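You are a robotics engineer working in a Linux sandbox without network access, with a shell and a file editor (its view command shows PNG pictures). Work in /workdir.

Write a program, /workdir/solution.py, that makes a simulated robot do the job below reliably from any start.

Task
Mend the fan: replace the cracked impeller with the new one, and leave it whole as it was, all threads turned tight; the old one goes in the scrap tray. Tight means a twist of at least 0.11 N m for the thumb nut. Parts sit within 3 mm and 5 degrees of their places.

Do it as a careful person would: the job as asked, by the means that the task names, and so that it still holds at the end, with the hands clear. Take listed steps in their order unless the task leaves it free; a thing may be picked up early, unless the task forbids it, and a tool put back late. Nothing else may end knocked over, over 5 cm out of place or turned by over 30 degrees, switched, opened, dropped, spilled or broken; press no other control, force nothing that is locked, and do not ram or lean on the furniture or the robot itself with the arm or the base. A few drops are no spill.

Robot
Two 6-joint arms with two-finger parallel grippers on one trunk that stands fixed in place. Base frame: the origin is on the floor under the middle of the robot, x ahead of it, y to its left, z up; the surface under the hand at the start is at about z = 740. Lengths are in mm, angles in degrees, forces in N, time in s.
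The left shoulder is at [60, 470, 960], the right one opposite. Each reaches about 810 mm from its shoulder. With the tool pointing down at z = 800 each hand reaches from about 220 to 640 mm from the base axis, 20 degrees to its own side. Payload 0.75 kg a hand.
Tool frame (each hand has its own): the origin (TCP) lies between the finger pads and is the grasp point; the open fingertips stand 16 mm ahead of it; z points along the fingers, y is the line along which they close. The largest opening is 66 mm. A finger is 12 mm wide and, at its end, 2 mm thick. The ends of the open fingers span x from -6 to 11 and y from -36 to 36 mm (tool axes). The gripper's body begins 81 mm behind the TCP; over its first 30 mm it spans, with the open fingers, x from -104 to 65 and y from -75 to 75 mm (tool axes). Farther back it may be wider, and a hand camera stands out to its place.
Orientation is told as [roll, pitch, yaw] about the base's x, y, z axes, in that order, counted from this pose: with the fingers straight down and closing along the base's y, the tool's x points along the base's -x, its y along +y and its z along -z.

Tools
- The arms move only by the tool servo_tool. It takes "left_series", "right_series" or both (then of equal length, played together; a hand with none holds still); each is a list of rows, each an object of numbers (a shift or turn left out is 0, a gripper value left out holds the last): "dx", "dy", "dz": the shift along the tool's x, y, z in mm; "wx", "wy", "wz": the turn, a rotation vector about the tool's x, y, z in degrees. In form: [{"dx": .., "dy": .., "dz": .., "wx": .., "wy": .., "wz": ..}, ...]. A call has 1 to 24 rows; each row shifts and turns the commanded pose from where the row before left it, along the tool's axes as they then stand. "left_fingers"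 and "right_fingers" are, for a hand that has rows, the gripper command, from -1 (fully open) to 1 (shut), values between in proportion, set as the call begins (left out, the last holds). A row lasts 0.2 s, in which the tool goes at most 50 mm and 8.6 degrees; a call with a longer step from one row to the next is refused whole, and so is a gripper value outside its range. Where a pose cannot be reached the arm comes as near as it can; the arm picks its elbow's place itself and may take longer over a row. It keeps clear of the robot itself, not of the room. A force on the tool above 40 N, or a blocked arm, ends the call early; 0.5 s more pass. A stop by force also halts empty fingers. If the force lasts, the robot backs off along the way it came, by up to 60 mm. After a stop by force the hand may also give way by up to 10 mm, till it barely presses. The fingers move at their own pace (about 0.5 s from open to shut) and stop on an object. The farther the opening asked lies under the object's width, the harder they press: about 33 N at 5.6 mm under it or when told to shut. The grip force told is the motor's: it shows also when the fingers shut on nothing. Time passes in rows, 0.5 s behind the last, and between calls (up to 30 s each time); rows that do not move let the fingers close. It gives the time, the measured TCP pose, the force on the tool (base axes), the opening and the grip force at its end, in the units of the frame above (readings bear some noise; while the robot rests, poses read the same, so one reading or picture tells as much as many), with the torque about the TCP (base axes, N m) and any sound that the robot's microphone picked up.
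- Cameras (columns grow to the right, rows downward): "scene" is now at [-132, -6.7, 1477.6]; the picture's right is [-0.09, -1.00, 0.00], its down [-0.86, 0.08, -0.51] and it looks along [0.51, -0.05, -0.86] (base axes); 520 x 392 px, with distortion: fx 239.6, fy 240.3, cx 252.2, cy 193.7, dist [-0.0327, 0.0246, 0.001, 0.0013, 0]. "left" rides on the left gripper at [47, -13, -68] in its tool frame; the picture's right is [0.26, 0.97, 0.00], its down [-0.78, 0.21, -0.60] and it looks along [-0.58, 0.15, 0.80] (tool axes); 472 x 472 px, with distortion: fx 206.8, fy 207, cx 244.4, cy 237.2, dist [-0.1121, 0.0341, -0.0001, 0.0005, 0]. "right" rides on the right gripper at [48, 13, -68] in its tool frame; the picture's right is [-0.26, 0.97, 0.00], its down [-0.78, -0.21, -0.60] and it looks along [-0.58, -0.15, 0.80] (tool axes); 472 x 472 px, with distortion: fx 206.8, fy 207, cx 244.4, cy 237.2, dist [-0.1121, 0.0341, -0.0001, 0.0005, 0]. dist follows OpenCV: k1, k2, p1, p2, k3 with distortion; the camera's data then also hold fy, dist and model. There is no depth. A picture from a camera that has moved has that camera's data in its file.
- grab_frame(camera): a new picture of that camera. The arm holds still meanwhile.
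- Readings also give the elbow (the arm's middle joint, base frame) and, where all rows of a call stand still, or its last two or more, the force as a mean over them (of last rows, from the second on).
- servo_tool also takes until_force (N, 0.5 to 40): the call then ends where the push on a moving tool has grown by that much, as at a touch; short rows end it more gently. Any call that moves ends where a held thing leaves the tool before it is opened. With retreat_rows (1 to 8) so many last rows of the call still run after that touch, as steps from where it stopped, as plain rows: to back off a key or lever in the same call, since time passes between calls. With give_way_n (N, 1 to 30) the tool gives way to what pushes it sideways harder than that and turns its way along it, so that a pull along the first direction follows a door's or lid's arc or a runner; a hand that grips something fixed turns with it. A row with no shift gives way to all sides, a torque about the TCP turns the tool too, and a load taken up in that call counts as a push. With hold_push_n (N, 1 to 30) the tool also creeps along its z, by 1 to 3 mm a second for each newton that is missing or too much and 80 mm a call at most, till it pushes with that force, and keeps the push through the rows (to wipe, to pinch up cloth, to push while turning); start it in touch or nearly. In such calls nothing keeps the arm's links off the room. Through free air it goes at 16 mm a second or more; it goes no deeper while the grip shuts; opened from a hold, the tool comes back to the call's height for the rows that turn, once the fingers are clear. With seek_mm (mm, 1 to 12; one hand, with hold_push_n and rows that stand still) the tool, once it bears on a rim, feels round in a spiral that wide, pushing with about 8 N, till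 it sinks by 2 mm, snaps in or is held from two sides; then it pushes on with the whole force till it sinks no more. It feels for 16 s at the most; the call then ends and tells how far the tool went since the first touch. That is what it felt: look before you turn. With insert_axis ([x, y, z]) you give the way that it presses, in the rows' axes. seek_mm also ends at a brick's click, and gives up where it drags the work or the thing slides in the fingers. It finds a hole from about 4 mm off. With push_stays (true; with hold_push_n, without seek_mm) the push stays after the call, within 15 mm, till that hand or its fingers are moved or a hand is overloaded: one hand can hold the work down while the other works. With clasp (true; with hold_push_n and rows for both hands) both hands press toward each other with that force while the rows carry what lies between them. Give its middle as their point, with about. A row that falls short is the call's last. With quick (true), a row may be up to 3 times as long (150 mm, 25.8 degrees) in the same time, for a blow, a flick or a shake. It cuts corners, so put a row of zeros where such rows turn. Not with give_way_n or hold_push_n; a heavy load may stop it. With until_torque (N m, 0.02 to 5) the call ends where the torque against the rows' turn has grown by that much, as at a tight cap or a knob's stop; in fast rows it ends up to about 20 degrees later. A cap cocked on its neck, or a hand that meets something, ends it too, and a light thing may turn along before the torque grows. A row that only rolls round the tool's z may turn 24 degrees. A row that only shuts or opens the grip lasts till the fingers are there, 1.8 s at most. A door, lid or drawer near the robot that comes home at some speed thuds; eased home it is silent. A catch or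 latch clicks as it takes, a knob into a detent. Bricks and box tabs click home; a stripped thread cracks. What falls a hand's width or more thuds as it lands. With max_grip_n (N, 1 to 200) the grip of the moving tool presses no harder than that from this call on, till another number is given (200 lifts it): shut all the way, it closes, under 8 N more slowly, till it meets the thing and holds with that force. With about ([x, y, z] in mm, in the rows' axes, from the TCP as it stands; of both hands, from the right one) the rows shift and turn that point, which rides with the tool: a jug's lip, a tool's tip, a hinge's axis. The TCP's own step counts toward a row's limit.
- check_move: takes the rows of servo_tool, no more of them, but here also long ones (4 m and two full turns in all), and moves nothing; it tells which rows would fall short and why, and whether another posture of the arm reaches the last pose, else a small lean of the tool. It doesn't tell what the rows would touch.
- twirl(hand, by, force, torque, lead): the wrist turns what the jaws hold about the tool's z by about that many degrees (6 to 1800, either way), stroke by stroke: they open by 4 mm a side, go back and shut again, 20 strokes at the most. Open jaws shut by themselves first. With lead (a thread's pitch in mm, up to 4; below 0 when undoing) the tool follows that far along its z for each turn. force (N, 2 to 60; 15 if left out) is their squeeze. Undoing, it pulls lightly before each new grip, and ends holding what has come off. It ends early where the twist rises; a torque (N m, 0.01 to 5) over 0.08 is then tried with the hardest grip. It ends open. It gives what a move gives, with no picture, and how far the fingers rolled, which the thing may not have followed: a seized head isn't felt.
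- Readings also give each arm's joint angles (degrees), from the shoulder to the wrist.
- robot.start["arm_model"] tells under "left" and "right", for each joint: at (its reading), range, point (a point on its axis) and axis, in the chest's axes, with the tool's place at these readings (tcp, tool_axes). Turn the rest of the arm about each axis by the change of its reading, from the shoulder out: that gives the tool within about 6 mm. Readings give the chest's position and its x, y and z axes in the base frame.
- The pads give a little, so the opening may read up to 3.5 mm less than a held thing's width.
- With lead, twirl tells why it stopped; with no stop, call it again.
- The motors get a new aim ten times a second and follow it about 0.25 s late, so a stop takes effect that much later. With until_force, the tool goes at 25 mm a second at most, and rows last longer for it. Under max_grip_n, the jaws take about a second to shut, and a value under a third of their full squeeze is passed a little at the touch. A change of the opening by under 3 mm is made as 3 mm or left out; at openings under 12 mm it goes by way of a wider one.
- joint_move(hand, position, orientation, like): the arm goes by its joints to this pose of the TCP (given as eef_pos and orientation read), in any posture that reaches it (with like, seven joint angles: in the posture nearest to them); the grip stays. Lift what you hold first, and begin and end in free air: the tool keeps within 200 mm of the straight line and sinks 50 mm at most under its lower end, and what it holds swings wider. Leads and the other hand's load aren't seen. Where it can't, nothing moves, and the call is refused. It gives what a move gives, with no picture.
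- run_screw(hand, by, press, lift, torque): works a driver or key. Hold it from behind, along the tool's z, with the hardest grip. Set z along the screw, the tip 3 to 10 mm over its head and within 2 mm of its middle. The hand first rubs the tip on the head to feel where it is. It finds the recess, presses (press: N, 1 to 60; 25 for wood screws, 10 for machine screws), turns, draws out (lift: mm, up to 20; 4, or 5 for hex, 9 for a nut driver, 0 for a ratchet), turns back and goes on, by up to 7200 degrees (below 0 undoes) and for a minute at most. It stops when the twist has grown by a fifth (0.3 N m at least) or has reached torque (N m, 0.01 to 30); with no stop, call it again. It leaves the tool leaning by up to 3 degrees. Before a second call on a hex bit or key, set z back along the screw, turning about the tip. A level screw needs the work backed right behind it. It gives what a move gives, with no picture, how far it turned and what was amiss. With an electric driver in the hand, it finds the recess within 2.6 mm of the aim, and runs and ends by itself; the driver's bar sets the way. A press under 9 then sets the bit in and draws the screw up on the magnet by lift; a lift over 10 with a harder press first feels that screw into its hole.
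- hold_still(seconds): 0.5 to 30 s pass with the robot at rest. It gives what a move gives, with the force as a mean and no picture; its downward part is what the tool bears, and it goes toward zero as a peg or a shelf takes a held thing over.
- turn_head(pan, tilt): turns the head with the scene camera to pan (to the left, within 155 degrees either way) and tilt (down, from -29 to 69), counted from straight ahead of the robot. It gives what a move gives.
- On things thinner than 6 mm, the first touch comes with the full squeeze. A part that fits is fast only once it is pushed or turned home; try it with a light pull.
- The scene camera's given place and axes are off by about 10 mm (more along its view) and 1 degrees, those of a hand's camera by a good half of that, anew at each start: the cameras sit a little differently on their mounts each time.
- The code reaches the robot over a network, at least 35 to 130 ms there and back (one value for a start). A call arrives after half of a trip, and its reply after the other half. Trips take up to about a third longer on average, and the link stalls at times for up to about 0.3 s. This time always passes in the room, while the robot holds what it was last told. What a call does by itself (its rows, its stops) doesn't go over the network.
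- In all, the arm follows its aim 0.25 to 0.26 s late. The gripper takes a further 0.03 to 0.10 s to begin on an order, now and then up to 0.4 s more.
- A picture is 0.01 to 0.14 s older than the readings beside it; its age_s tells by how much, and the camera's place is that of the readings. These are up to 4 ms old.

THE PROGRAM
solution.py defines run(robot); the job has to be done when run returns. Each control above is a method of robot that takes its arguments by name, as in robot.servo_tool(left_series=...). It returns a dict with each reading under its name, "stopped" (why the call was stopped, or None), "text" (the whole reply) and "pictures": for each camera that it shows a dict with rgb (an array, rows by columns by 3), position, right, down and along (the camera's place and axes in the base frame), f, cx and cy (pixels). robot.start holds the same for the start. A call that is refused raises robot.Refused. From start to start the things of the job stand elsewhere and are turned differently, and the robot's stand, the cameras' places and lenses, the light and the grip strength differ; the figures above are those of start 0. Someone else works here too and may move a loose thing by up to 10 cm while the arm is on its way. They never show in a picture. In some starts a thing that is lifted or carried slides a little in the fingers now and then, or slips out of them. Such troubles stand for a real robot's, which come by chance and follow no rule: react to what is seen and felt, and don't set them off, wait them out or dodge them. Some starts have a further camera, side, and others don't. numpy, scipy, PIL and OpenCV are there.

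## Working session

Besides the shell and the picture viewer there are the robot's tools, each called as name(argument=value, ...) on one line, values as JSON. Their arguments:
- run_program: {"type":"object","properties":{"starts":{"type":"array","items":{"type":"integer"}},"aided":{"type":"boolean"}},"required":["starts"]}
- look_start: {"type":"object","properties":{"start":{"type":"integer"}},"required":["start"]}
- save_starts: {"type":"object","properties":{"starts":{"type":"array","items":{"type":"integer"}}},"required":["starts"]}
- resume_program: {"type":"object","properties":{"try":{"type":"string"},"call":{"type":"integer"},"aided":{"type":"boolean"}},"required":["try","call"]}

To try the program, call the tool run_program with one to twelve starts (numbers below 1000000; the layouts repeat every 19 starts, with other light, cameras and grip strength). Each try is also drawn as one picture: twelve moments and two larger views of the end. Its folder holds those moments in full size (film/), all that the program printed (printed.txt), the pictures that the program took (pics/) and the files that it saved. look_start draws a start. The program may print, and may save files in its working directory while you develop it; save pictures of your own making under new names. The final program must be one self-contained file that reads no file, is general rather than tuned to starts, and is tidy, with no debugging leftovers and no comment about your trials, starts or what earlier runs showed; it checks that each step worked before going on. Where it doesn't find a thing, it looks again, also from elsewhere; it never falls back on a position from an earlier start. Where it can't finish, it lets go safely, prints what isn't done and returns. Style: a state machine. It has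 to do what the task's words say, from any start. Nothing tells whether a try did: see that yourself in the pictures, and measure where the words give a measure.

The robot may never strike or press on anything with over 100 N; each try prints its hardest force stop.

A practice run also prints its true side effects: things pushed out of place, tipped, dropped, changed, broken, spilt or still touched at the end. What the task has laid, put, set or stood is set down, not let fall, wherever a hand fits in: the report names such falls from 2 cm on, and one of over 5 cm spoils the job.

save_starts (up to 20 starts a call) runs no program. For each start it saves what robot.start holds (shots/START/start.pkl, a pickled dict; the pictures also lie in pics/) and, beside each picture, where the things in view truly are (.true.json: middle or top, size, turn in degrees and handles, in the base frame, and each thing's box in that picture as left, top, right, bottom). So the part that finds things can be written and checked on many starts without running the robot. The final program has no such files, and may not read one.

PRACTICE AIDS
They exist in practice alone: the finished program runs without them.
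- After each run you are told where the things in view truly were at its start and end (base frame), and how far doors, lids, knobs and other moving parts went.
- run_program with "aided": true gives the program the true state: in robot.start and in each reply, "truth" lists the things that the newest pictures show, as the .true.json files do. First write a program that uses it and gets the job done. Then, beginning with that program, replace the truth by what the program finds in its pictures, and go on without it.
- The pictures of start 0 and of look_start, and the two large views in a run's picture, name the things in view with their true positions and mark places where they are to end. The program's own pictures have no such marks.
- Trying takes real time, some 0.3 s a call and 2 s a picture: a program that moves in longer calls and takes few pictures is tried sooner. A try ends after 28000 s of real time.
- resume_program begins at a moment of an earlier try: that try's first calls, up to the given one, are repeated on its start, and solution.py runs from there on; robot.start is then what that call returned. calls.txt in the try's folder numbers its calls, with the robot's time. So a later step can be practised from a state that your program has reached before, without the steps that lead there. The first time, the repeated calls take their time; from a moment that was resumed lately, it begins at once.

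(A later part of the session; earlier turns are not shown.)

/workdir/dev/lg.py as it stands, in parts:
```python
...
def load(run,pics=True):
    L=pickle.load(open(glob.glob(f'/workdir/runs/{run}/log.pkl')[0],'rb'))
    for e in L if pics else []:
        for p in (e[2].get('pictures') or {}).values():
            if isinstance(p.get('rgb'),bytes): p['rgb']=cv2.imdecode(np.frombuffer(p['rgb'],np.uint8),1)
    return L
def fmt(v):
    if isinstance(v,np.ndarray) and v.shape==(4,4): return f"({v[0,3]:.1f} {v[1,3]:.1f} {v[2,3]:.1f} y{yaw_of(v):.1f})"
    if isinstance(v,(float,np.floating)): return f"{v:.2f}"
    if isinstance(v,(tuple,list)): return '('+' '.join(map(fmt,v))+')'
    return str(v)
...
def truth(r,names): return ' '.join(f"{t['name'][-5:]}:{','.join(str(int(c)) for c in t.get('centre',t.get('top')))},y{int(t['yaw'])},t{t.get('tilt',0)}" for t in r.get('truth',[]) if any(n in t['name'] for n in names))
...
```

run_program(starts=[76,77,78,79,80,81,82,83,84,85,86,87], aided=true)

```text
start 76: the program ran to its end; ended at 4263 s after 1723 calls; force stops 0; side effects: none; picture: runs/027_start76/film.png
truly, at the start (base frame, mm): fan housing middle [441.0, -162.0, 768.0], turned -146.0 degrees; new impeller middle [499.0, -401.0, 756.0], turned -47.0 degrees; thumb nut middle [441.0, -162.0, 797.0], turned -146.0 degrees; fan guard middle [441.0, -162.0, 801.0], turned -146.0 degrees; cracked impeller middle [440.0, -163.0, 774.0], turned -146.0 degrees; fan scrap top [470.0, 188.0, 744.0], turned -116.0 degrees; scrap tray middle [470.0, 188.0, 752.0], turned -116.0 degrees
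truly, at the end (base frame, mm): fan housing middle [392.0, -80.0, 768.0], turned 166.0 degrees; new impeller middle [393.0, -80.0, 774.0], turned 21.0 degrees; thumb nut middle [392.0, -80.0, 797.0], turned 178.0 degrees; fan guard middle [374.0, -282.0, 768.0], turned 147.0 degrees; cracked impeller middle [472.0, 185.0, 760.0], turned 170.0 degrees; fan scrap top [470.0, 188.0, 744.0], turned -116.0 degrees; scrap tray middle [470.0, 188.0, 752.0], turned -116.0 degrees
plan {'do_up_nut': 17, 'undo_nut': 48}
DROP ('thumb nut', 'undo_nut') 49 78 call 200
undo_nut: injected
   at call 200
DROP ('thumb nut', 'do_up_nut') 0 70 call 435
do_up_nut: injected
   at call 435
do_up_nut: the nut does not get tight
   at call 657
do_up_nut: the nut does not get tight
   at call 856
do_up_nut: the thumb nut does not sit on the shaft as it should
   at call 885
do_up_nut: the nut does not get tight
   at call 1097
do_up_nut: the nut does not get tight
   at call 1298
do_up_nut: the nut does not get tight
   at call 1502
do_up_nut: the nut does not get tight
   at call 1704
not done: do_up_nut and what follows
real 5645 calls 1723 cpu 238

start 77: the program ran to its end; ended at 1144 s after 544 calls; force stops 0; side effects: fan nut is still touched; picture: runs/027_start77/film.png
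truly, at the start (base frame, mm): fan housing middle [473.0, -42.0, 768.0], turned -67.0 degrees; new impeller middle [517.0, -302.0, 756.0], turned 33.0 degrees; thumb nut middle [473.0, -42.0, 797.0], turned -67.0 degrees; fan guard middle [473.0, -42.0, 801.0], turned -67.0 degrees; cracked impeller middle [474.0, -44.0, 774.0], turned -67.0 degrees; fan scrap top [384.0, 333.0, 744.0], turned -124.0 degrees; scrap tray middle [384.0, 333.0, 752.0], turned -124.0 degrees
truly, at the end (base frame, mm): fan housing middle [431.0, -60.0, 768.0], turned -76.0 degrees; new impeller middle [549.0, -236.0, 756.0], turned 6.0 degrees; thumb nut middle [393.0, -254.0, 839.0], turned 37.0 degrees; fan guard middle [417.0, -424.0, 768.0], turned -127.0 degrees; cracked impeller middle [387.0, 317.0, 760.0], turned -46.0 degrees; fan scrap top [384.0, 333.0, 744.0], turned -124.0 degrees; scrap tray middle [384.0, 333.0, 752.0], turned -124.0 degrees
plan {'undo_nut': 2, 'do_up_nut': 50}
DROP ('thumb nut', 'undo_nut') 1 74 call 188
undo_nut: injected
   at call 188
undo_nut: stopped in row 8 (right hand): the held thing left the tool
   at call 233
DROP ('thumb nut', 'do_up_nut') 49 69 call 425
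do_up_nut: injected
   at call 425
do_up_nut: stopped in row 14 (right hand): the held thing left the tool
   at call 458
do_up_nut: row 1 steps farther than a row can; nothing moved
   at call 535
do_up_nut: row 1 steps farther than a row can; nothing moved
   at call 535
do_up_nut: row 1 steps farther than a row can; nothing moved
   at call 535
do_up_nut: row 1 steps farther than a row can; nothing moved
   at call 535
do_up_nut: row 1 steps farther than a row can; nothing moved
   at call 535
do_up_nut: row 1 steps farther than a row can; nothing moved
   at call 535
not done: do_up_nut and what follows
real 1582 calls 535 cpu 174

start 78: the program ran to its end; ended at 1311 s after 610 calls; force stops 0; side effects: none; picture: runs/027_start78/film.png
truly, at the start (base frame, mm): fan housing middle [406.0, -72.0, 768.0], turned -103.0 degrees; new impeller middle [605.0, -328.0, 756.0], turned -45.0 degrees; thumb nut middle [406.0, -72.0, 797.0], turned -103.0 degrees; fan guard middle [406.0, -72.0, 801.0], turned -103.0 degrees; cracked impeller middle [406.0, -74.0, 774.0], turned -103.0 degrees; fan scrap top [441.0, 309.0, 744.0], turned -59.0 degrees; scrap tray middle [441.0, 309.0, 752.0], turned -59.0 degrees
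truly, at the end (base frame, mm): fan housing middle [401.0, -73.0, 768.0], turned -106.0 degrees; new impeller middle [402.0, -73.0, 774.0], turned -11.0 degrees; fan guard middle [401.0, -73.0, 801.0], turned -105.0 degrees; cracked impeller middle [443.0, 313.0, 760.0], turned -67.0 degrees; fan scrap top [441.0, 309.0, 744.0], turned -59.0 degrees; scrap tray middle [441.0, 309.0, 752.0], turned -59.0 degrees; leaflet middle [835.0, -36.0, 873.0], turned -97.0 degrees
plan {'do_up_nut': 8, 'undo_nut': 53}
DROP ('thumb nut', 'undo_nut') 71 78 call 169
undo_nut: injected
   at call 169
DROP ('thumb nut', 'do_up_nut') 1 69 call 368
do_up_nut: injected
   at call 368
real 1756 calls 610 cpu 183

start 79: the program ran to its end; ended at 1173 s after 557 calls; force stops 0; side effects: fan nut is still touched; picture: runs/027_start79/film.png
truly, at the start (base frame, mm): fan housing middle [446.0, 49.0, 768.0], turned -111.0 degrees; new impeller middle [456.0, -224.0, 756.0], turned -4.0 degrees; fan guard middle [446.0, 49.0, 801.0], turned -111.0 degrees; cracked impeller middle [446.0, 48.0, 774.0], turned -111.0 degrees; fan scrap top [530.0, 404.0, 744.0], turned -57.0 degrees
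truly, at the end (base frame, mm): fan housing middle [397.0, -64.0, 768.0], turned -102.0 degrees; new impeller middle [548.0, -227.0, 756.0], turned -10.0 degrees; thumb nut middle [408.0, -478.0, 942.0], turned 164.0 degrees; fan guard middle [406.0, -419.0, 768.0], turned -144.0 degrees; cracked impeller middle [532.0, 402.0, 760.0], turned -51.0 degrees; fan scrap top [530.0, 404.0, 744.0], turned -57.0 degrees; scrap tray middle [530.0, 404.0, 752.0], turned -57.0 degrees
plan {'undo_nut': 76, 'do_up_nut': 3}
DROP ('thumb nut', 'undo_nut') 97 81 call 244
undo_nut: injected
   at call 244
DROP ('thumb nut', 'do_up_nut') 1 69 call 443
do_up_nut: injected
   at call 443
do_up_nut: row 17 steps farther than a row can; nothing moved
   at call 546
do_up_nut: row 17 steps farther than a row can; nothing moved
   at call 546
do_up_nut: row 17 steps farther than a row can; nothing moved
   at call 546
do_up_nut: row 17 steps farther than a row can; nothing moved
   at call 546
do_up_nut: row 17 steps farther than a row can; nothing moved
   at call 546
do_up_nut: row 17 steps farther than a row can; nothing moved
   at call 546
do_up_nut: row 17 steps farther than a row can; nothing moved
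   at call 546
not done: do_up_nut and what follows
real 1704 calls 548 cpu 226

start 80: the program ran to its end; ended at 1553 s after 752 calls; force stops 0; side effects: none; picture: runs/027_start80/film.png
truly, at the start (base frame, mm): fan housing middle [495.0, -95.0, 768.0], turned -83.0 degrees; new impeller middle [547.0, -339.0, 756.0], turned -74.0 degrees; fan guard middle [495.0, -95.0, 801.0], turned -83.0 degrees; cracked impeller middle [495.0, -96.0, 774.0], turned -83.0 degrees; fan scrap top [447.0, 286.0, 744.0], turned -86.0 degrees; scrap tray middle [447.0, 286.0, 752.0], turned -86.0 degrees
truly, at the end (base frame, mm): fan housing middle [405.0, -61.0, 768.0], turned -86.0 degrees; new impeller middle [406.0, -61.0, 774.0], turned -42.0 degrees; thumb nut middle [405.0, -61.0, 797.0], turned -81.0 degrees; fan guard middle [405.0, -61.0, 801.0], turned -86.0 degrees; cracked impeller middle [451.0, 276.0, 760.0], turned -50.0 degrees; fan scrap top [447.0, 286.0, 744.0], turned -86.0 degrees; scrap tray middle [447.0, 286.0, 752.0], turned -86.0 degrees
plan {'undo_nut': 2, 'do_up_nut': 63}
DROP ('thumb nut', 'undo_nut') 3 74 call 208
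undo_nut: injected
   at call 208
DROP ('thumb nut', 'do_up_nut') 48 69 call 414
do_up_nut: injected
   at call 414
do_up_nut: the thumb nut is not where it was
   at call 492
real 2003 calls 752 cpu 152

start 81: the program ran to its end; ended at 1209 s after 543 calls; force stops 0; side effects: fan housing is still touched; fan nut is still touched; fan housing does not stay where it was left; fan nut does not stay where it was left; picture: runs/027_start81/film.png
truly, at the start (base frame, mm): fan housing middle [443.0, 14.0, 768.0], turned -87.0 degrees; new impeller middle [565.0, -234.0, 756.0], turned 121.0 degrees; thumb nut middle [443.0, 14.0, 797.0], turned -87.0 degrees; fan guard middle [443.0, 14.0, 801.0], turned -87.0 degrees; cracked impeller middle [444.0, 13.0, 774.0], turned -87.0 degrees; fan scrap top [575.0, 282.0, 744.0], turned -123.0 degrees; scrap tray middle [575.0, 282.0, 752.0], turned -123.0 degrees
truly, at the end (base frame, mm): fan housing middle [387.0, -523.0, 924.0], turned 106.0 degrees; new impeller middle [568.0, -299.0, 756.0], turned 116.0 degrees; thumb nut middle [392.0, -481.0, 933.0], turned -155.0 degrees; fan guard middle [398.0, -292.0, 768.0], turned -107.0 degrees; cracked impeller middle [584.0, 282.0, 760.0], turned -46.0 degrees; fan scrap top [575.0, 282.0, 744.0], turned -123.0 degrees; scrap tray middle [575.0, 282.0, 752.0], turned -123.0 degrees
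plan {'do_up_nut': 29, 'undo_nut': 58}
DROP ('thumb nut', 'undo_nut') 72 82 call 223
undo_nut: injected
   at call 223
DROP ('thumb nut', 'do_up_nut') 24 68 call 412
do_up_nut: injected
   at call 412
do_up_nut: the thumb nut is not to be seen
   at call 499
do_up_nut: row 23 steps farther than a row can; nothing moved
   at call 529
do_up_nut: row 24 steps farther than a row can; nothing moved
   at call 530
do_up_nut: row 24 steps farther than a row can; nothing moved
   at call 531
do_up_nut: row 24 steps farther than a row can; nothing moved
   at call 532
do_up_nut: row 24 steps farther than a row can; nothing moved
   at call 533
do_up_nut: row 24 steps farther than a row can; nothing moved
   at call 533
not done: do_up_nut and what follows
real 1884 calls 535 cpu 306

start 82: the program ran to its end; ended at 1231 s after 585 calls; force stops 1, the hardest at 40 N; side effects: fan housing is still touched; fan nut is still touched; picture: runs/027_start82/film.png
truly, at the start (base frame, mm): fan housing middle [468.0, 29.0, 768.0], turned -112.0 degrees; new impeller middle [575.0, -251.0, 756.0], turned -108.0 degrees; thumb nut middle [468.0, 29.0, 797.0], turned -112.0 degrees; fan guard middle [468.0, 29.0, 801.0], turned -112.0 degrees; cracked impeller middle [468.0, 28.0, 774.0], turned -112.0 degrees; fan scrap top [604.0, 289.0, 744.0], turned -104.0 degrees; scrap tray middle [604.0, 289.0, 752.0], turned -104.0 degrees
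truly, at the end (base frame, mm): fan housing middle [385.0, -519.0, 933.0], turned 99.0 degrees; new impeller middle [559.0, -267.0, 756.0], turned -105.0 degrees; thumb nut middle [393.0, -475.0, 934.0], turned -146.0 degrees; fan guard middle [389.0, -288.0, 768.0], turned -117.0 degrees; cracked impeller middle [612.0, 284.0, 760.0], turned -50.0 degrees; fan scrap top [604.0, 289.0, 744.0], turned -104.0 degrees; scrap tray middle [604.0, 289.0, 752.0], turned -104.0 degrees
plan {'do_up_nut': 29, 'undo_nut': 21}
DROP ('thumb nut', 'undo_nut') 23 84 call 203
undo_nut: injected
   at call 203
fit_new: the new impeller is not where it was
   at call 356
DROP ('thumb nut', 'do_up_nut') 24 69 call 492
do_up_nut: injected
   at call 492
do_up_nut: row 22 steps farther than a row can; nothing moved
   at call 570
do_up_nut: row 22 steps farther than a row can; nothing moved
   at call 571
do_up_nut: row 23 steps farther than a row can; nothing moved
   at call 572
do_up_nut: row 23 steps farther than a row can; nothing moved
   at call 573
do_up_nut: row 23 steps farther than a row can; nothing moved
   at call 574
do_up_nut: row 23 steps farther than a row can; nothing moved
   at call 574
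do_up_nut: row 23 steps farther than a row can; nothing moved
   at call 574
not done: do_up_nut and what follows
real 1723 calls 576 cpu 225

start 83: the program ran to its end; ended at 1090 s after 479 calls; force stops 1, the hardest at 40 N; side effects: fan nut is still touched; picture: runs/027_start83/film.png
truly, at the start (base frame, mm): fan housing middle [387.0, -54.0, 768.0], turned -92.0 degrees; new impeller middle [433.0, -250.0, 756.0], turned 77.0 degrees; thumb nut middle [387.0, -54.0, 797.0], turned -92.0 degrees; fan guard middle [387.0, -54.0, 801.0], turned -92.0 degrees; cracked impeller middle [387.0, -55.0, 774.0], turned -92.0 degrees; fan scrap top [334.0, 189.0, 744.0], turned -53.0 degrees; scrap tray middle [334.0, 189.0, 752.0], turned -53.0 degrees
truly, at the end (base frame, mm): fan housing middle [386.0, -53.0, 768.0], turned -92.0 degrees; new impeller middle [393.0, -263.0, 756.0], turned 79.0 degrees; thumb nut middle [425.0, -395.0, 796.0], turned -17.0 degrees; fan guard middle [571.0, -327.0, 768.0], turned -129.0 degrees; cracked impeller middle [330.0, 175.0, 760.0], turned -79.0 degrees; fan scrap top [334.0, 189.0, 744.0], turned -53.0 degrees; scrap tray middle [334.0, 189.0, 752.0], turned -53.0 degrees
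plan {'undo_nut': 60, 'do_up_nut': 2}
DROP ('thumb nut', 'undo_nut') 70 78 call 163
undo_nut: injected
   at call 163
DROP ('thumb nut', 'do_up_nut') 1 69 call 360
do_up_nut: injected
   at call 360
do_up_nut: row 1 steps farther than a row can; nothing moved
   at call 469
do_up_nut: row 1 steps farther than a row can; nothing moved
   at call 469
do_up_nut: row 1 steps farther than a row can; nothing moved
   at call 469
do_up_nut: row 1 steps farther than a row can; nothing moved
   at call 469
do_up_nut: row 1 steps farther than a row can; nothing moved
   at call 469
do_up_nut: row 1 steps farther than a row can; nothing moved
   at call 469
do_up_nut: row 1 steps farther than a row can; nothing moved
   at call 469
not done: do_up_nut and what follows
real 1740 calls 469 cpu 295

start 84: the program ran to its end; ended at 2672 s after 1015 calls; force stops 0; side effects: none; picture: runs/027_start84/film.png
truly, at the start (base frame, mm): fan housing middle [438.0, -104.0, 768.0], turned -89.0 degrees; new impeller middle [582.0, -300.0, 756.0], turned -105.0 degrees; thumb nut middle [438.0, -104.0, 797.0], turned -89.0 degrees; fan guard middle [438.0, -104.0, 801.0], turned -89.0 degrees; cracked impeller middle [438.0, -106.0, 774.0], turned -89.0 degrees; fan scrap top [429.0, 329.0, 744.0], turned -110.0 degrees; scrap tray middle [429.0, 329.0, 752.0], turned -110.0 degrees
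truly, at the end (base frame, mm): fan housing middle [439.0, -195.0, 768.0], turned 53.0 degrees; new impeller middle [438.0, -195.0, 774.0], turned 173.0 degrees; fan guard middle [685.0, -456.0, 768.0], turned -93.0 degrees; cracked impeller middle [429.0, 317.0, 760.0], turned -43.0 degrees; fan scrap top [429.0, 329.0, 744.0], turned -110.0 degrees; scrap tray middle [429.0, 329.0, 752.0], turned -110.0 degrees
plan {'do_up_nut': 88, 'undo_nut': 2}
DROP ('thumb nut', 'undo_nut') 3 76 call 193
undo_nut: injected
   at call 193
undo_nut: stopped in row 7 (right hand): the held thing left the tool
   at call 244
DROP ('thumb nut', 'do_up_nut') 72 69 call 446
do_up_nut: injected
   at call 446
do_up_nut: the fingers did not get hold of the thumb nut
   at call 480
do_up_nut: the fingers did not get hold of the thumb nut
   at call 579
do_up_nut: the thumb nut is not to be seen
   at call 726
do_up_nut: the thumb nut is not to be seen
   at call 829
do_up_nut: the right arm would meet the robot
   at call 1006
do_up_nut: the left arm would meet the robot
   at call 1007
do_up_nut: the left arm would meet the robot
   at call 1008
not done: do_up_nut and what follows
real 3533 calls 1015 cpu 1039

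start 85: the program ran to its end; ended at 4555 s after 1877 calls; force stops 0; side effects: none; picture: runs/027_start85/film.png
truly, at the start (base frame, mm): fan housing middle [455.0, 49.0, 768.0], turned -98.0 degrees; new impeller middle [500.0, -195.0, 756.0], turned -177.0 degrees; thumb nut middle [455.0, 49.0, 797.0], turned -98.0 degrees; fan guard middle [455.0, 49.0, 801.0], turned -98.0 degrees; cracked impeller middle [455.0, 47.0, 774.0], turned -98.0 degrees; fan scrap top [640.0, 318.0, 744.0], turned -67.0 degrees; scrap tray middle [640.0, 318.0, 752.0], turned -67.0 degrees
truly, at the end (base frame, mm): fan housing middle [400.0, -53.0, 768.0], turned -96.0 degrees; new impeller middle [401.0, -52.0, 774.0], turned 48.0 degrees; thumb nut middle [400.0, -53.0, 797.0], turned -44.0 degrees; fan guard middle [384.0, -289.0, 768.0], turned -119.0 degrees; cracked impeller middle [651.0, 315.0, 760.0], turned -39.0 degrees; fan scrap top [640.0, 318.0, 744.0], turned -67.0 degrees; scrap tray middle [640.0, 318.0, 752.0], turned -67.0 degrees
plan {'undo_nut': 28, 'do_up_nut': 2}
DROP ('thumb nut', 'undo_nut') 47 81 call 236
undo_nut: injected
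   at call 236
DROP ('thumb nut', 'do_up_nut') 1 69 call 479
do_up_nut: injected
   at call 479
do_up_nut: the nut does not get tight
   at call 704
do_up_nut: the nut does not get tight
   at call 921
do_up_nut: the thumb nut does not sit on the shaft as it should
   at call 958
do_up_nut: the nut does not get tight
   at call 1181
do_up_nut: the nut does not get tight
   at call 1396
do_up_nut: the nut does not get tight
   at call 1624
do_up_nut: the nut does not get tight
   at call 1858
not done: do_up_nut and what follows
real 5914 calls 1877 cpu 242

start 86: the program ran to its end; ended at 1393 s after 673 calls; force stops 1, the hardest at 40 N; side effects: none; picture: runs/027_start86/film.png
truly, at the start (base frame, mm): fan housing middle [500.0, -101.0, 768.0], turned -141.0 degrees; new impeller middle [677.0, -335.0, 756.0], turned 38.0 degrees; fan guard middle [500.0, -101.0, 801.0], turned -141.0 degrees; cracked impeller middle [499.0, -102.0, 774.0], turned -141.0 degrees; fan scrap top [550.0, 296.0, 744.0], turned -79.0 degrees; scrap tray middle [550.0, 296.0, 752.0], turned -79.0 degrees
truly, at the end (base frame, mm): fan housing middle [416.0, -61.0, 768.0], turned -101.0 degrees; new impeller middle [416.0, -60.0, 774.0], turned 69.0 degrees; fan guard middle [416.0, -61.0, 801.0], turned -101.0 degrees; cracked impeller middle [553.0, 292.0, 760.0], turned -63.0 degrees; fan scrap top [550.0, 296.0, 744.0], turned -79.0 degrees; scrap tray middle [550.0, 296.0, 752.0], turned -79.0 degrees
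plan {'do_up_nut': 80, 'undo_nut': 50}
DROP ('thumb nut', 'undo_nut') 74 78 call 209
undo_nut: injected
   at call 209
DROP ('thumb nut', 'do_up_nut') 74 67 call 435
do_up_nut: injected
   at call 435
real 1882 calls 673 cpu 188

start 87: the program ran to its end; ended at 2172 s after 1014 calls; force stops 2, the hardest at 52 N; side effects: none; picture: runs/027_start87/film.png
truly, at the start (base frame, mm): fan housing middle [400.0, -93.0, 768.0], turned -115.0 degrees; new impeller middle [437.0, -385.0, 756.0], turned 4.0 degrees; thumb nut middle [400.0, -93.0, 797.0], turned -115.0 degrees; fan guard middle [400.0, -93.0, 801.0], turned -115.0 degrees; cracked impeller middle [400.0, -94.0, 774.0], turned -115.0 degrees; fan scrap top [563.0, 350.0, 744.0], turned -92.0 degrees
truly, at the end (base frame, mm): fan housing middle [374.0, -81.0, 768.0], turned -103.0 degrees; new impeller middle [375.0, -80.0, 774.0], turned 40.0 degrees; thumb nut middle [374.0, -81.0, 797.0], turned -118.0 degrees; fan guard middle [374.0, -81.0, 801.0], turned -103.0 degrees; cracked impeller middle [568.0, 354.0, 760.0], turned -45.0 degrees; fan scrap top [563.0, 350.0, 744.0], turned -92.0 degrees; scrap tray middle [563.0, 350.0, 752.0], turned -92.0 degrees
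plan {'do_up_nut': 0, 'undo_nut': 81}
DROP ('thumb nut', 'undo_nut') 98 78 call 197
undo_nut: injected
   at call 197
undo_nut: the fingers did not get hold of the thumb nut
   at call 232
DROP ('thumb nut', 'do_up_nut') 1 70 call 422
do_up_nut: injected
   at call 422
do_up_nut: the nut slides over the thread, so it is upside down
   at call 728
do_up_nut: stopped in row 23 (right hand): the force on the tool passed its limit at 52 N (the readings are from after the stop)
   at call 764
real 2746 calls 1014 cpu 391
```

```bash
cd /workdir/dev; cat > st.py <<'EOF'
# recovery story of a run
from lg import *
K=('located','stray','choice','glimpse','short','trouble','landed','dropped','insert','height','rise','twist')
L=load(sys.argv[1],False); a=int(sys.argv[2]); b=int(sys.argv[3]) if len(sys.argv)>3 else 99999; skip=sys.argv[4:]
for i,(name,kw,r,nt) in enumerate(L):
    if a<=i<=b:
        s=' '.join(f'{k}={fmt(v)[:70]}' for d in nt.get('n',[]) for k,v in d.items() if k in K and k not in skip)
        if s: print(i,s[:230],f"w{r['right_width']}" if 'right_width' in r else '',truth(r,['nut']))
EOF
for x in "77 188 260" "77 425 540" "79 443 548" "81 412 530" "82 492 571" "83 360 470"; do set -- $x; echo "== $1"; python3 st.py 027_start$1 $2 $3; done
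```

```text
== 77
188 dropped=((thumb nut undo_nut) 1.09 73.57 0.00) trouble=injected w0.0 b nut:425,-71,802,y-144,t0
206 located=(0.95 (417.9 -64.6 795.1 y-80.5) 1.00) stray=(thumb nut 55.13 0.86 1.00 -87.17)  b nut:425,-71,802,y-144,t0
225 height=(thumb nut 0.80 [ 0.1 -0.1 55.1])  b nut:425,-71,802,y-144,t0
231 height=(thumb nut 0.79 [ 0.1 -0.1 55.2])  b nut:425,-71,802,y-144,t0
233 trouble=stopped in row 8 (right hand): the held thing left the tool w0.0 b nut:433,-63,802,y180,t0
== 77
425 dropped=((thumb nut do_up_nut) 49.02 69.02 0.00) trouble=injected w0.0 b nut:414,-101,775,y-30,t73
442 located=(0.88 (413.0 -96.4 776.2 y148.3) 107.59) stray=(thumb nut 27.11 44.41 72.41 -61.89)  b nut:414,-101,775,y-30,t73
458 trouble=stopped in row 14 (right hand): the held thing left the tool w0.0 b nut:405,-105,787,y-70,t32
470 located=(0.99 (427.8 -61.9 773.5 y-74.0) 3.10) stray=(new impeller 33.50 0.59 3.10 -122.41) choice=(-20.91 0.00 -26.89 26 18 312)  b nut:405,-105,787,y-70,t32
476 glimpse=(0.96 [-0.9  0.1  0.4])  b nut:405,-105,787,y-70,t32
478 glimpse=(0.98 [-0.6  0.6 -0.4])  b nut:405,-105,787,y-70,t32
484 short=[ 0.1  0.6 -0.4] w44.0 b nut:405,-105,787,y-70,t32
499 landed=-2.53 w23.1 b nut:420,-101,760,y-29,t90
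511 located=(1.00 (541.9 -239.5 740.0 y-123.2) 0.96) stray=(new impeller -0.02 211.98 0.96 41.85)  b nut:420,-101,760,y-29,t90
519 located=(0.86 (410.5 -108.0 761.0 y147.9) 83.16) stray=(thumb nut 14.81 43.05 83.16 -66.26) choice=(69.51 32.00 8.76 25 10 602)  b nut:420,-101,760,y-29,t90
523 glimpse=(0.89 [-0.   0.5  0.8])  b nut:420,-101,760,y-29,t90
525 glimpse=(0.87 [ 0.8  1.  -0.4])  b nut:420,-101,760,y-29,t90
531 short=[-0.1 -0.3 -0.6] w34.8 b nut:420,-101,760,y-29,t90
535 trouble=row 1 steps farther than a row can; nothing moved trouble=row 1 steps farther than a row can; nothing moved trouble=row 1 steps farther than a row can; nothing moved trouble=row 1 steps farther than a row can; nothing move w23.8 b nut:393,-254,838,y37,t20
== 79
443 dropped=((thumb nut do_up_nut) 0.82 69.10 0.00) trouble=injected w0.0 b nut:439,-76,775,y80,t71
460 located=(0.95 (440.4 -80.8 771.1 y-128.6) 69.36) stray=(thumb nut 26.54 45.67 69.36 -42.49)  b nut:439,-76,775,y80,t71
490 landed=0.13 w24.7 b nut:664,-172,752,y-125,t90
504 located=(0.65 (388.7 -77.3 754.0 y-22.0) 101.10)  b nut:664,-172,752,y-125,t90
514 located=(1.00 (663.8 -180.9 751.1 y-126.4) 89.52) stray=(thumb nut 4.16 290.09 89.52 67.22) choice=(27.14 32.00 -92.41 25 18 156)  b nut:664,-172,752,y-125,t90
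523 glimpse=(0.94 [0.1 0.2 0.4])  b nut:664,-172,752,y-125,t90
527 glimpse=(0.95 [-0.2 -0.1  0.6])  b nut:664,-172,752,y-125,t90
543 short=[ 1.1 -5.2 -1.1] w42.6 b nut:664,-172,752,y-125,t90
546 trouble=row 17 steps farther than a row can; nothing moved trouble=row 17 steps farther than a row can; nothing moved trouble=row 17 steps farther than a row can; nothing moved trouble=row 17 steps farther than a row can; nothing  w23.2 b nut:667,-171,832,y-128,t88
== 81
412 dropped=((thumb nut do_up_nut) 23.91 67.84 0.00) trouble=injected w0.0 b nut:395,-104,761,y39,t60
429 located=(0.73 (393.9 -101.4 766.8 y64.8) 93.60)  b nut:395,-104,761,y39,t60
439 located=(0.60 (436.2 -308.5 760.4 y121.5) 88.52)  b nut:395,-104,761,y39,t60
448 located=(0.67 (409.9 -103.1 793.3 y63.0) 83.55)  b nut:395,-104,761,y39,t60
457 located=(0.47 (446.9 -33.1 769.2 y78.7) 63.57)  b nut:395,-104,761,y39,t60
495 landed=-0.29 w24.6 b nut:394,-104,761,y43,t67
499 trouble=the thumb nut is not to be seen w42.6 b nut:394,-104,761,y43,t67
513 located=(0.96 (403.8 -102.3 758.5 y73.4) 67.73) stray=(thumb nut 14.18 41.98 67.73 -69.60) choice=(6.72 16.00 -109.34 25 18 512)  b nut:394,-104,761,y43,t67
519 glimpse=(0.94 [-0.1  0.5  0. ])  b nut:394,-104,761,y43,t67
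521 glimpse=(0.96 [ 0.  -0.3  0.2])  b nut:394,-104,761,y43,t67
526 short=[-0.8 -0.2  0.6] w42.6 b nut:394,-104,761,y43,t67
529 trouble=row 23 steps farther than a row can; nothing moved w26.2 b nut:391,-109,821,y38,t66
530 trouble=row 24 steps farther than a row can; nothing moved w26.2 b nut:389,-110,823,y38,t65
== 82
492 dropped=((thumb nut do_up_nut) 24.38 68.96 0.00) trouble=injected w0.0 b nut:393,-98,772,y32,t24
509 located=(0.92 (398.7 -100.3 765.1 y141.2) 24.25) stray=(thumb nut 24.53 38.23 24.25 -82.89)  b nut:392,-99,772,y32,t24
540 landed=-0.12 w24.5 b nut:381,-98,760,y85,t90
554 located=(0.97 (391.3 -101.1 759.3 y83.3) 92.41) stray=(thumb nut 12.00 41.90 92.41 -71.36) choice=(48.09 24.00 -91.39 25 18 548)  b nut:381,-98,760,y85,t90
560 glimpse=(0.95 [ 0.1 -0.5  0.3])  b nut:381,-98,760,y85,t90
562 glimpse=(0.95 [-0.3 -0.2  0.7])  b nut:381,-98,760,y85,t90
567 short=[-0.3 -0.8  0.4] w42.6 b nut:381,-98,760,y85,t90
570 trouble=row 22 steps farther than a row can; nothing moved w24.7 b nut:374,-105,817,y83,t88
571 trouble=row 22 steps farther than a row can; nothing moved w24.7 b nut:372,-107,822,y82,t87
== 83
360 dropped=((thumb nut do_up_nut) 0.81 69.27 0.00) trouble=injected w0.0 b nut:396,-93,774,y-8,t115
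377 located=(0.81 (389.9 -96.9 769.2 y79.5) 63.83) stray=(thumb nut 25.30 41.50 63.83 -77.29)  b nut:396,-93,774,y-8,t115
410 landed=-0.02 w24.7 b nut:387,-306,756,y-29,t114
424 located=(0.71 (393.4 -60.5 766.7 y-107.8) 96.71)  b nut:387,-306,756,y-29,t114
434 located=(0.60 (548.0 -368.8 745.8 y65.9) 64.00)  b nut:387,-306,756,y-29,t114
444 located=(0.27 (352.1 240.2 788.3 y88.2) 42.83)  b nut:387,-306,756,y-29,t114
453 located=(0.92 (378.0 -308.3 751.5 y69.5) 65.05) stray=(thumb nut 7.45 252.78 65.05 -18.03) choice=(22.55 24.00 -14.28 25 18 684)  b nut:387,-306,756,y-29,t114
458 glimpse=(0.95 [1.2 0.8 1.3])  b nut:387,-306,756,y-29,t114
461 glimpse=(0.89 [0.3 0.2 0.5])  b nut:387,-306,756,y-29,t114
466 short=[-0.4  0.5 -0.1] w42.9 b nut:387,-306,756,y-29,t114
469 trouble=row 1 steps farther than a row can; nothing moved trouble=row 1 steps farther than a row can; nothing moved trouble=row 1 steps farther than a row can; nothing moved trouble=row 1 steps farther than a row can; nothing move w22.8 b nut:425,-395,796,y-17,t165
```

```bash
cd /workdir/dev; for x in "76 435 660" "85 479 710"; do set -- $x; echo "== $1"; python3 st.py 027_start$1 $2 $3; done; echo == 84;  python3 st.py 027_start84 193 250; python3 st.py 027_start84 446 1010; echo == 87;  python3 st.py 027_start87 197 260;  python3 st.py 027_start87 422 900 height
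```

```text
== 76
435 dropped=((thumb nut do_up_nut) 0.49 70.49 0.00) trouble=injected w0.0 b nut:389,-83,797,y-15,t180
452 located=(0.92 (386.9 -80.8 790.0 y20.0) 4.85) stray=(thumb nut 50.02 1.04 4.85 -86.98)  b nut:389,-83,797,y-15,t180
474 height=(thumb nut 0.62 [-0.2  0.1 50. ])  b nut:389,-83,797,y-15,t180
480 height=(thumb nut 0.64 [-0.1  0.2 50.1])  b nut:389,-83,797,y-15,t180
490 height=(thumb nut 0.61 [-0.1 -0.1 50.1])  b nut:389,-84,797,y60,t180
503 height=(thumb nut 0.61 [ 0.1 -0.3 50.6])  b nut:389,-84,797,y132,t180
513 height=(thumb nut 0.55 [-0.1  0.3 49.7])  b nut:389,-83,797,y-156,t180
530 height=(thumb nut 0.57 [ 0.1  0.1 49.7])  b nut:390,-83,797,y-82,t180
540 height=(thumb nut 0.57 [ 0.   0.1 49.4])  b nut:390,-83,797,y-9,t180
553 height=(thumb nut 0.59 [ 0.1  0.  49.6])  b nut:390,-83,797,y65,t180
565 height=(thumb nut 0.51 [ 0.2 -0.2 50. ])  b nut:389,-84,797,y138,t180
575 height=(thumb nut 0.65 [-0.1  0.5 49.8])  b nut:389,-82,797,y-150,t180
586 height=(thumb nut 0.62 [-0.1  0.  50.2])  b nut:389,-83,797,y-75,t180
597 height=(thumb nut 0.58 [-0.  -0.1 50.4])  b nut:389,-83,797,y-2,t180
607 height=(thumb nut 0.62 [ 0.3  0.1 49.9])  b nut:389,-83,797,y71,t180
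617 height=(thumb nut 0.57 [-0.1  0.2 50. ])  b nut:389,-83,797,y144,t180
629 height=(thumb nut 0.57 [ 0.1 -0.2 49.8])  b nut:389,-83,797,y-145,t180
640 height=(thumb nut 0.64 [ 0. -0. 50.])  b nut:389,-83,797,y-71,t180
650 height=(thumb nut 0.52 [ 0.2 -0.4 50. ])  b nut:389,-83,797,y2,t180
657 trouble=the nut does not get tight w22.5 b nut:389,-82,798,y75,t180
== 85
479 dropped=((thumb nut do_up_nut) 1.13 69.02 0.00) trouble=injected w0.0 b nut:398,-55,797,y78,t180
496 located=(0.89 (393.2 -56.2 790.5 y48.0) 1.81) stray=(thumb nut 50.50 1.66 1.81 -86.74)  b nut:398,-55,797,y78,t180
522 height=(thumb nut 0.56 [-0.  -0.1 51.1])  b nut:398,-55,797,y78,t180
528 height=(thumb nut 0.60 [-0.2 -0.  50.7])  b nut:398,-55,797,y78,t180
539 height=(thumb nut 0.56 [-0.3 -0.1 50.9])  b nut:398,-55,797,y156,t180
553 height=(thumb nut 0.56 [-0.2 -0.  50.4])  b nut:399,-55,797,y-133,t180
564 height=(thumb nut 0.58 [ 0.3  0.2 50. ])  b nut:399,-54,797,y-64,t180
575 height=(thumb nut 0.65 [-0.2 -0.1 50.5])  b nut:399,-55,797,y7,t180
586 height=(thumb nut 0.60 [-0.4  0.  49.7])  b nut:399,-55,797,y74,t180
597 height=(thumb nut 0.62 [-0.3 -0.1 50.4])  b nut:399,-55,797,y157,t180
608 height=(thumb nut 0.64 [ 0.   0.1 49.8])  b nut:399,-54,797,y-133,t180
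620 height=(thumb nut 0.65 [-0.5 -0.1 50.3])  b nut:399,-55,797,y-63,t180
631 height=(thumb nut 0.69 [-0.4 -0.1 50.6])  b nut:399,-55,797,y6,t180
641 height=(thumb nut 0.59 [-0.1 -0.1 50.9])  b nut:398,-54,797,y73,t180
651 height=(thumb nut 0.62 [ 0.2  0.1 49.9])  b nut:399,-54,797,y144,t180
663 height=(thumb nut 0.64 [ 0.3  0.  49.9])  b nut:399,-54,797,y-151,t180
675 height=(thumb nut 0.60 [ 0.2  0.  49.7])  b nut:399,-54,797,y-79,t180
686 height=(thumb nut 0.56 [ 0.1 -0.2 49.8])  b nut:399,-54,797,y-4,t180
698 height=(thumb nut 0.62 [ 0.1  0.1 49.6])  b nut:399,-54,797,y66,t180
704 trouble=the nut does not get tight w23.8 b nut:399,-55,798,y136,t180
== 84
193 dropped=((thumb nut undo_nut) 2.62 76.07 0.00) trouble=injected w0.0 b nut:418,-57,802,y-155,t0
211 located=(0.96 (416.5 -56.9 795.4 y-91.2) 1.20) stray=(thumb nut 55.45 0.67 1.20 -87.55)  b nut:418,-57,802,y-155,t0
233 height=(thumb nut 0.88 [ 0.   0.  55.3])  b nut:418,-57,802,y-155,t0
238 height=(thumb nut 0.80 [ 0.1  0.1 55.4])  b nut:418,-57,802,y-155,t0
244 trouble=stopped in row 7 (right hand): the held thing left the tool w0.0 b nut:424,-53,802,y147,t0
446 dropped=((thumb nut do_up_nut) 71.84 69.16 0.00) trouble=injected w0.0 b nut:439,-119,755,y-67,t0
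463 located=(0.92 (433.8 -120.8 747.7 y125.4) 0.70) stray=(thumb nut 7.69 71.66 0.70 -52.39) choice=(-9.89 8.00 -149.05 25 18 378)  b nut:439,-119,755,y-67,t0
469 glimpse=(0.91 [0.5 0.4 0.2])  b nut:439,-119,755,y-67,t0
471 glimpse=(0.96 [0.4 0.1 0.3])  b nut:439,-119,755,y-67,t0
479 short=[ 2.9  0.5 14.1] w42.8 b nut:439,-119,755,y-67,t0
480 trouble=the fingers did not get hold of the thumb nut w2.2 b nut:437,-128,755,y-69,t0
493 located=(0.90 (429.7 -122.7 748.2 y127.5) 2.48) stray=(thumb nut 8.17 70.34 2.48 -53.76) choice=(-12.67 8.00 22.79 25 18 386)  b nut:437,-127,755,y-69,t0
497 glimpse=(0.88 [ 0.4 -1.8  0.2])  b nut:437,-127,755,y-69,t0
499 glimpse=(0.88 [ 0.  -0.1 -0.1])  b nut:437,-127,755,y-69,t0
507 short=[1.9 0.5 7.7] w43.1 b nut:437,-127,755,y-69,t0
519 landed=7.11 w24.8 b nut:593,-385,756,y-59,t3
531 located=(0.93 (586.9 -381.7 746.2 y115.8) 0.51) stray=(thumb nut 6.25 369.62 0.51 131.10) choice=(-17.34 8.00 28.64 25 18 346)  b nut:592,-385,755,y-60,t0
536 glimpse=(0.62 [ 0.1 -0.5 -0.1])  b nut:592,-385,755,y-60,t0
538 glimpse=(0.61 [ 0.1  0.  -0.1])  b nut:592,-385,755,y-60,t0
544 short=[-0.5 -1.5  1.3] w42.8 b nut:592,-385,755,y-60,t0
554 landed=5.76 w25.1 b nut:603,-383,756,y-49,t4
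566 located=(0.87 (596.8 -380.3 748.1 y140.4) 8.51) stray=(thumb nut 8.00 372.17 8.51 139.02) choice=(-18.27 0.00 -79.47 25 18 316)  b nut:602,-381,755,y-49,t0
570 glimpse=(0.88 [0.8 0.4 0.4])  b nut:602,-381,755,y-49,t0
572 glimpse=(0.86 [ 0.1 -0.1  0.8])  b nut:602,-381,755,y-49,t0
578 short=[ 1.3  0.8 15.7] w43.7 b nut:602,-381,755,y-49,t0
579 trouble=the fingers did not get hold of the thumb nut w0.0 b nut:602,-381,755,y-49,t0
591 located=(0.86 (598.8 -380.9 746.9 y140.2) 17.42) stray=(thumb nut 6.56 372.50 17.42 139.92) choice=(-16.11 0.00 -106.35 25 18 318)  b nut:602,-381,755,y-49,t0
596 glimpse=(0.72 [-0.1  0.4  0.7])  b nut:602,-381,755,y-49,t0
598 glimpse=(0.84 [-0.3  0.7  1.3])  b nut:602,-381,755,y-49,t0
606 short=[0.1 0.8 0.5] w43.1 b nut:602,-381,755,y-49,t0
617 landed=12.40 w22.9 b nut:601,-394,759,y-154,t9
629 located=(0.67 (526.8 -405.6 757.4 y149.1) 103.37)  b nut:596,-390,845,y-156,t5
640 located=(0.67 (436.5 -438.1 767.7 y54.5) 80.41)  b nut:489,-428,847,y-159,t6
650 located=(0.63 (411.8 -294.3 813.2 y13.8) 81.41)  b nut:405,-299,837,y-130,t15
660 located=(0.58 (428.0 -50.6 813.1 y43.0) 92.61)  b nut:426,-61,841,y-108,t16
670 located=(0.44 (400.6 -176.8 751.0 y66.8) 69.02)  b nut:213,91,747,y180,t180
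679 located=(0.00 (358.8 -19.0 758.3 y44.7) 61.73)  b nut:213,91,747,y180,t180
692 located=(0.70 (416.9 -240.4 762.2 y143.9) 106.64)  b nut:213,91,747,y180,t180
722 landed=0.09 w24.8 b nut:213,91,747,y180,t180
726 trouble=the thumb nut is not to be seen w42.8 b nut:213,91,747,y180,t180
740 located=(0.72 (560.6 -349.5 744.7 y45.2) 67.73)  b nut:213,91,747,y180,t180
750 located=(0.59 (689.9 -496.6 762.3 y94.5) 94.35)  b nut:213,91,747,y180,t180
759 located=(0.29 (440.6 -237.4 798.0 y44.9) 56.99)  b nut:213,91,747,y180,t180
768 located=(0.52 (592.2 -332.1 751.2 y-6.8) 84.88)  b nut:213,91,747,y180,t180
777 located=(0.69 (440.5 -205.8 750.0 y81.5) 84.02)  b nut:213,91,747,y180,t180
786 located=(0.51 (443.1 -174.5 797.7 y74.2) 85.54)  b nut:213,91,747,y180,t180
797 located=(1.00 (573.5 -312.9 740.3 y-144.3) 1.28) choice=(-14.62 8.00 92.62 26 18 332)  b nut:213,91,747,y180,t180
801 glimpse=(0.90 [-0.8 -0.3  0.3])  b nut:213,91,747,y180,t180
803 glimpse=(0.92 [0.  0.7 0.5])  b nut:213,91,747,y180,t180
811 short=[-1.4 -0.4 -1.2] w43.7 b nut:213,91,747,y180,t180
825 landed=1.81 w24.8 b nut:213,91,747,y180,t180
829 trouble=the thumb nut is not to be seen w42.8 b nut:213,91,747,y180,t180
841 located=(1.00 (572.6 -432.8 744.0 y-73.0) 6.61) stray=(new impeller 3.89 274.18 6.61 61.73)  b nut:213,91,747,y180,t180
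849 located=(0.38 (511.4 -249.8 761.9 y-135.3) 63.35)  b nut:213,91,747,y180,t180
859 located=(0.62 (691.7 -495.8 766.4 y-89.6) 91.99)  b nut:213,91,747,y180,t180
868 located=(0.28 (407.8 -218.6 773.3 y-41.1) 105.65)  b nut:213,91,747,y180,t180
877 located=(0.64 (625.5 -441.8 759.3 y-123.0) 73.23)  b nut:213,91,747,y180,t180
886 located=(0.67 (439.8 -196.0 753.7 y-173.8) 72.97)  b nut:213,91,747,y180,t180
895 located=(0.64 (424.5 -199.2 753.1 y-87.9) 86.89)  b nut:213,91,747,y180,t180
908 located=(0.98 (210.4 92.0 741.8 y-145.1) 2.63) stray=(thumb nut 1.75 367.07 2.63 207.66)  b nut:213,91,747,y180,t180
951 insert=((0.00 0.00) 57.41) w24.8 b nut:213,91,747,y180,t180
960 insert=((1.50 0.00) 57.03) w24.8 b nut:213,91,747,y180,t180
970 insert=((0.75 1.30) 45.40) w24.8 b nut:213,91,747,y180,t180
988 height=(new impeller 0.71 [-0.3 -0.  18.1])  b nut:213,91,747,y180,t180
1006 trouble=the right arm would meet the robot w42.8 
1007 trouble=the left arm would meet the robot w42.8 
1008 trouble=the left arm would meet the robot w42.8 
== 87
197 dropped=((thumb nut undo_nut) 97.99 78.45 0.00) trouble=injected w0.0 b nut:369,-141,755,y-40,t180
214 located=(0.98 (365.7 -143.0 746.9 y-75.8) 0.47) stray=(thumb nut 6.92 70.21 0.47 -52.84) choice=(-16.27 8.00 66.88 25 18 460)  b nut:369,-141,755,y-40,t180
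218 glimpse=(0.89 [-0.6 -1.2  0.4])  b nut:369,-141,755,y-40,t180
220 glimpse=(0.93 [ 0.2 -0.3  0.1])  b nut:369,-141,755,y-40,t180
231 short=[ 3.6  0.2 18. ] w42.4 b nut:369,-141,755,y-40,t180
232 trouble=the fingers did not get hold of the thumb nut w3.1 b nut:365,-151,755,y-39,t180
244 located=(0.91 (362.2 -147.5 746.7 y-76.2) 1.43) stray=(thumb nut 6.74 71.75 1.43 -51.32) choice=(-12.51 8.00 -49.26 25 18 462)  b nut:365,-151,755,y-39,t180
249 glimpse=(0.93 [-0.2 -0.1  1. ])  b nut:365,-151,755,y-39,t180
252 glimpse=(0.96 [ 0.  -0.2  0.6])  b nut:365,-151,755,y-39,t180
258 short=[-0.1 -0.8 -2.9] w42.9 b nut:365,-151,755,y-39,t180
422 dropped=((thumb nut do_up_nut) 1.11 70.29 0.00) trouble=injected w0.0 b nut:402,-116,775,y-154,t79
439 located=(0.92 (403.0 -121.8 771.0 y-138.3) 77.61) stray=(thumb nut 25.50 47.51 77.61 -53.61)  b nut:402,-116,775,y-154,t79
467 landed=0.77 w24.7 b nut:446,-147,752,y67,t151
481 located=(0.97 (439.3 -147.0 744.5 y-134.8) 27.60) stray=(thumb nut 3.74 99.37 27.60 -4.56) choice=(-10.86 0.00 50.80 25 18 406)  b nut:446,-147,752,y67,t151
485 glimpse=(0.90 [0.  0.5 0. ])  b nut:446,-147,752,y67,t151
489 glimpse=(0.84 [ 0.1 -0.1  0.2])  b nut:446,-147,752,y67,t151
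495 short=[0.9 0.6 1.4] w42.6 b nut:446,-147,752,y67,t151
510 landed=-1.74 w22.6 b nut:533,-399,747,y81,t179
522 located=(0.99 (532.2 -401.5 742.2 y-116.9) 2.33) stray=(thumb nut 2.20 361.42 2.33 75.51)  
557 insert=((0.00 0.00) 45.17) w24.7 
633 insert=((0.00 0.00) 56.13) w22.4 b nut:377,-79,803,y-84,t178
636 rise=(6 4.00 -1.60) w22.1 b nut:379,-79,807,y-23,t178
637 rise=(9 6.75 -0.80) w22.1 b nut:379,-82,810,y-23,t178
638 rise=(12 9.46 -0.50) w22.1 b nut:379,-80,813,y-23,t178
654 insert=((1.50 0.00) 55.41) w22.1 b nut:378,-78,803,y-84,t178
657 rise=(6 7.48 0.60) w22.1 b nut:381,-76,812,y-23,t177
658 rise=(9 7.53 -1.20) w22.1 b nut:380,-78,812,y-23,t178
659 rise=(12 11.74 -0.40) w22.1 b nut:380,-77,816,y-23,t178
671 insert=((0.75 1.30) 55.14) w22.1 b nut:378,-77,803,y-84,t178
674 rise=(6 2.94 -0.70) w22.1 b nut:380,-77,806,y-23,t177
675 rise=(9 7.12 -0.40) w22.1 b nut:380,-76,810,y-23,t177
676 rise=(12 9.13 -1.00) w22.1 b nut:380,-77,812,y-23,t177
691 insert=((-0.75 1.30) 55.31) w22.1 b nut:376,-76,803,y-84,t177
694 rise=(6 6.40 -1.20) w22.1 b nut:378,-77,810,y-23,t176
695 rise=(9 9.75 0.20) w22.1 b nut:378,-77,814,y-22,t176
696 rise=(12 10.85 -0.90) w22.1 b nut:378,-77,814,y-22,t176
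711 insert=((-1.50 0.00) 49.83) w22.1 b nut:376,-78,798,y-83,t177
724 landed=-1.38 w22.1 b nut:375,-279,747,y-104,t180
728 trouble=the nut slides over the thread, so it is upside down w40.0 
746 located=(0.97 (372.4 -277.6 740.1 y64.9) 1.90) stray=(thumb nut 0.14 200.03 178.10 72.78) choice=(36.44 32.00 24.93 25 18 302)  
752 glimpse=(0.87 [-1.5 -0.2  1.2])  
754 glimpse=(0.88 [-0.1  0.1  0.8])  
760 short=[ 0.1 -0.7  0.2] w42.9 
764 trouble=stopped in row 23 (right hand): the force on the tool passed its limit w22.1 b nut:332,-274,752,y-42,t90
782 located=(0.97 (305.7 -288.7 748.9 y126.3) 88.12) stray=(thumb nut 2.09 216.49 88.12 92.87) choice=(3.25 0.00 0.03 25 18 732)  b nut:316,-287,752,y-53,t90
788 glimpse=(0.93 [-0.2 -0.7 -0. ])  b nut:316,-287,752,y-53,t90
791 glimpse=(0.86 [-0.4 -0.2  0.3])  b nut:316,-287,752,y-53,t90
797 short=[-0.1  0.6  0.3] w42.9 b nut:316,-287,752,y-53,t90
811 landed=-1.06 w22.1 b nut:350,-265,753,y-114,t45
823 located=(1.00 (341.8 -266.1 738.5 y124.5) 0.58) stray=(thumb nut -1.45 192.20 0.58 68.94)  b nut:346,-269,747,y-123,t0
877 insert=((0.00 0.00) 55.70) w22.1 b nut:376,-79,802,y46,t0
880 rise=(6 0.56 -9.70) w22.1 b nut:374,-80,802,y108,t0
```

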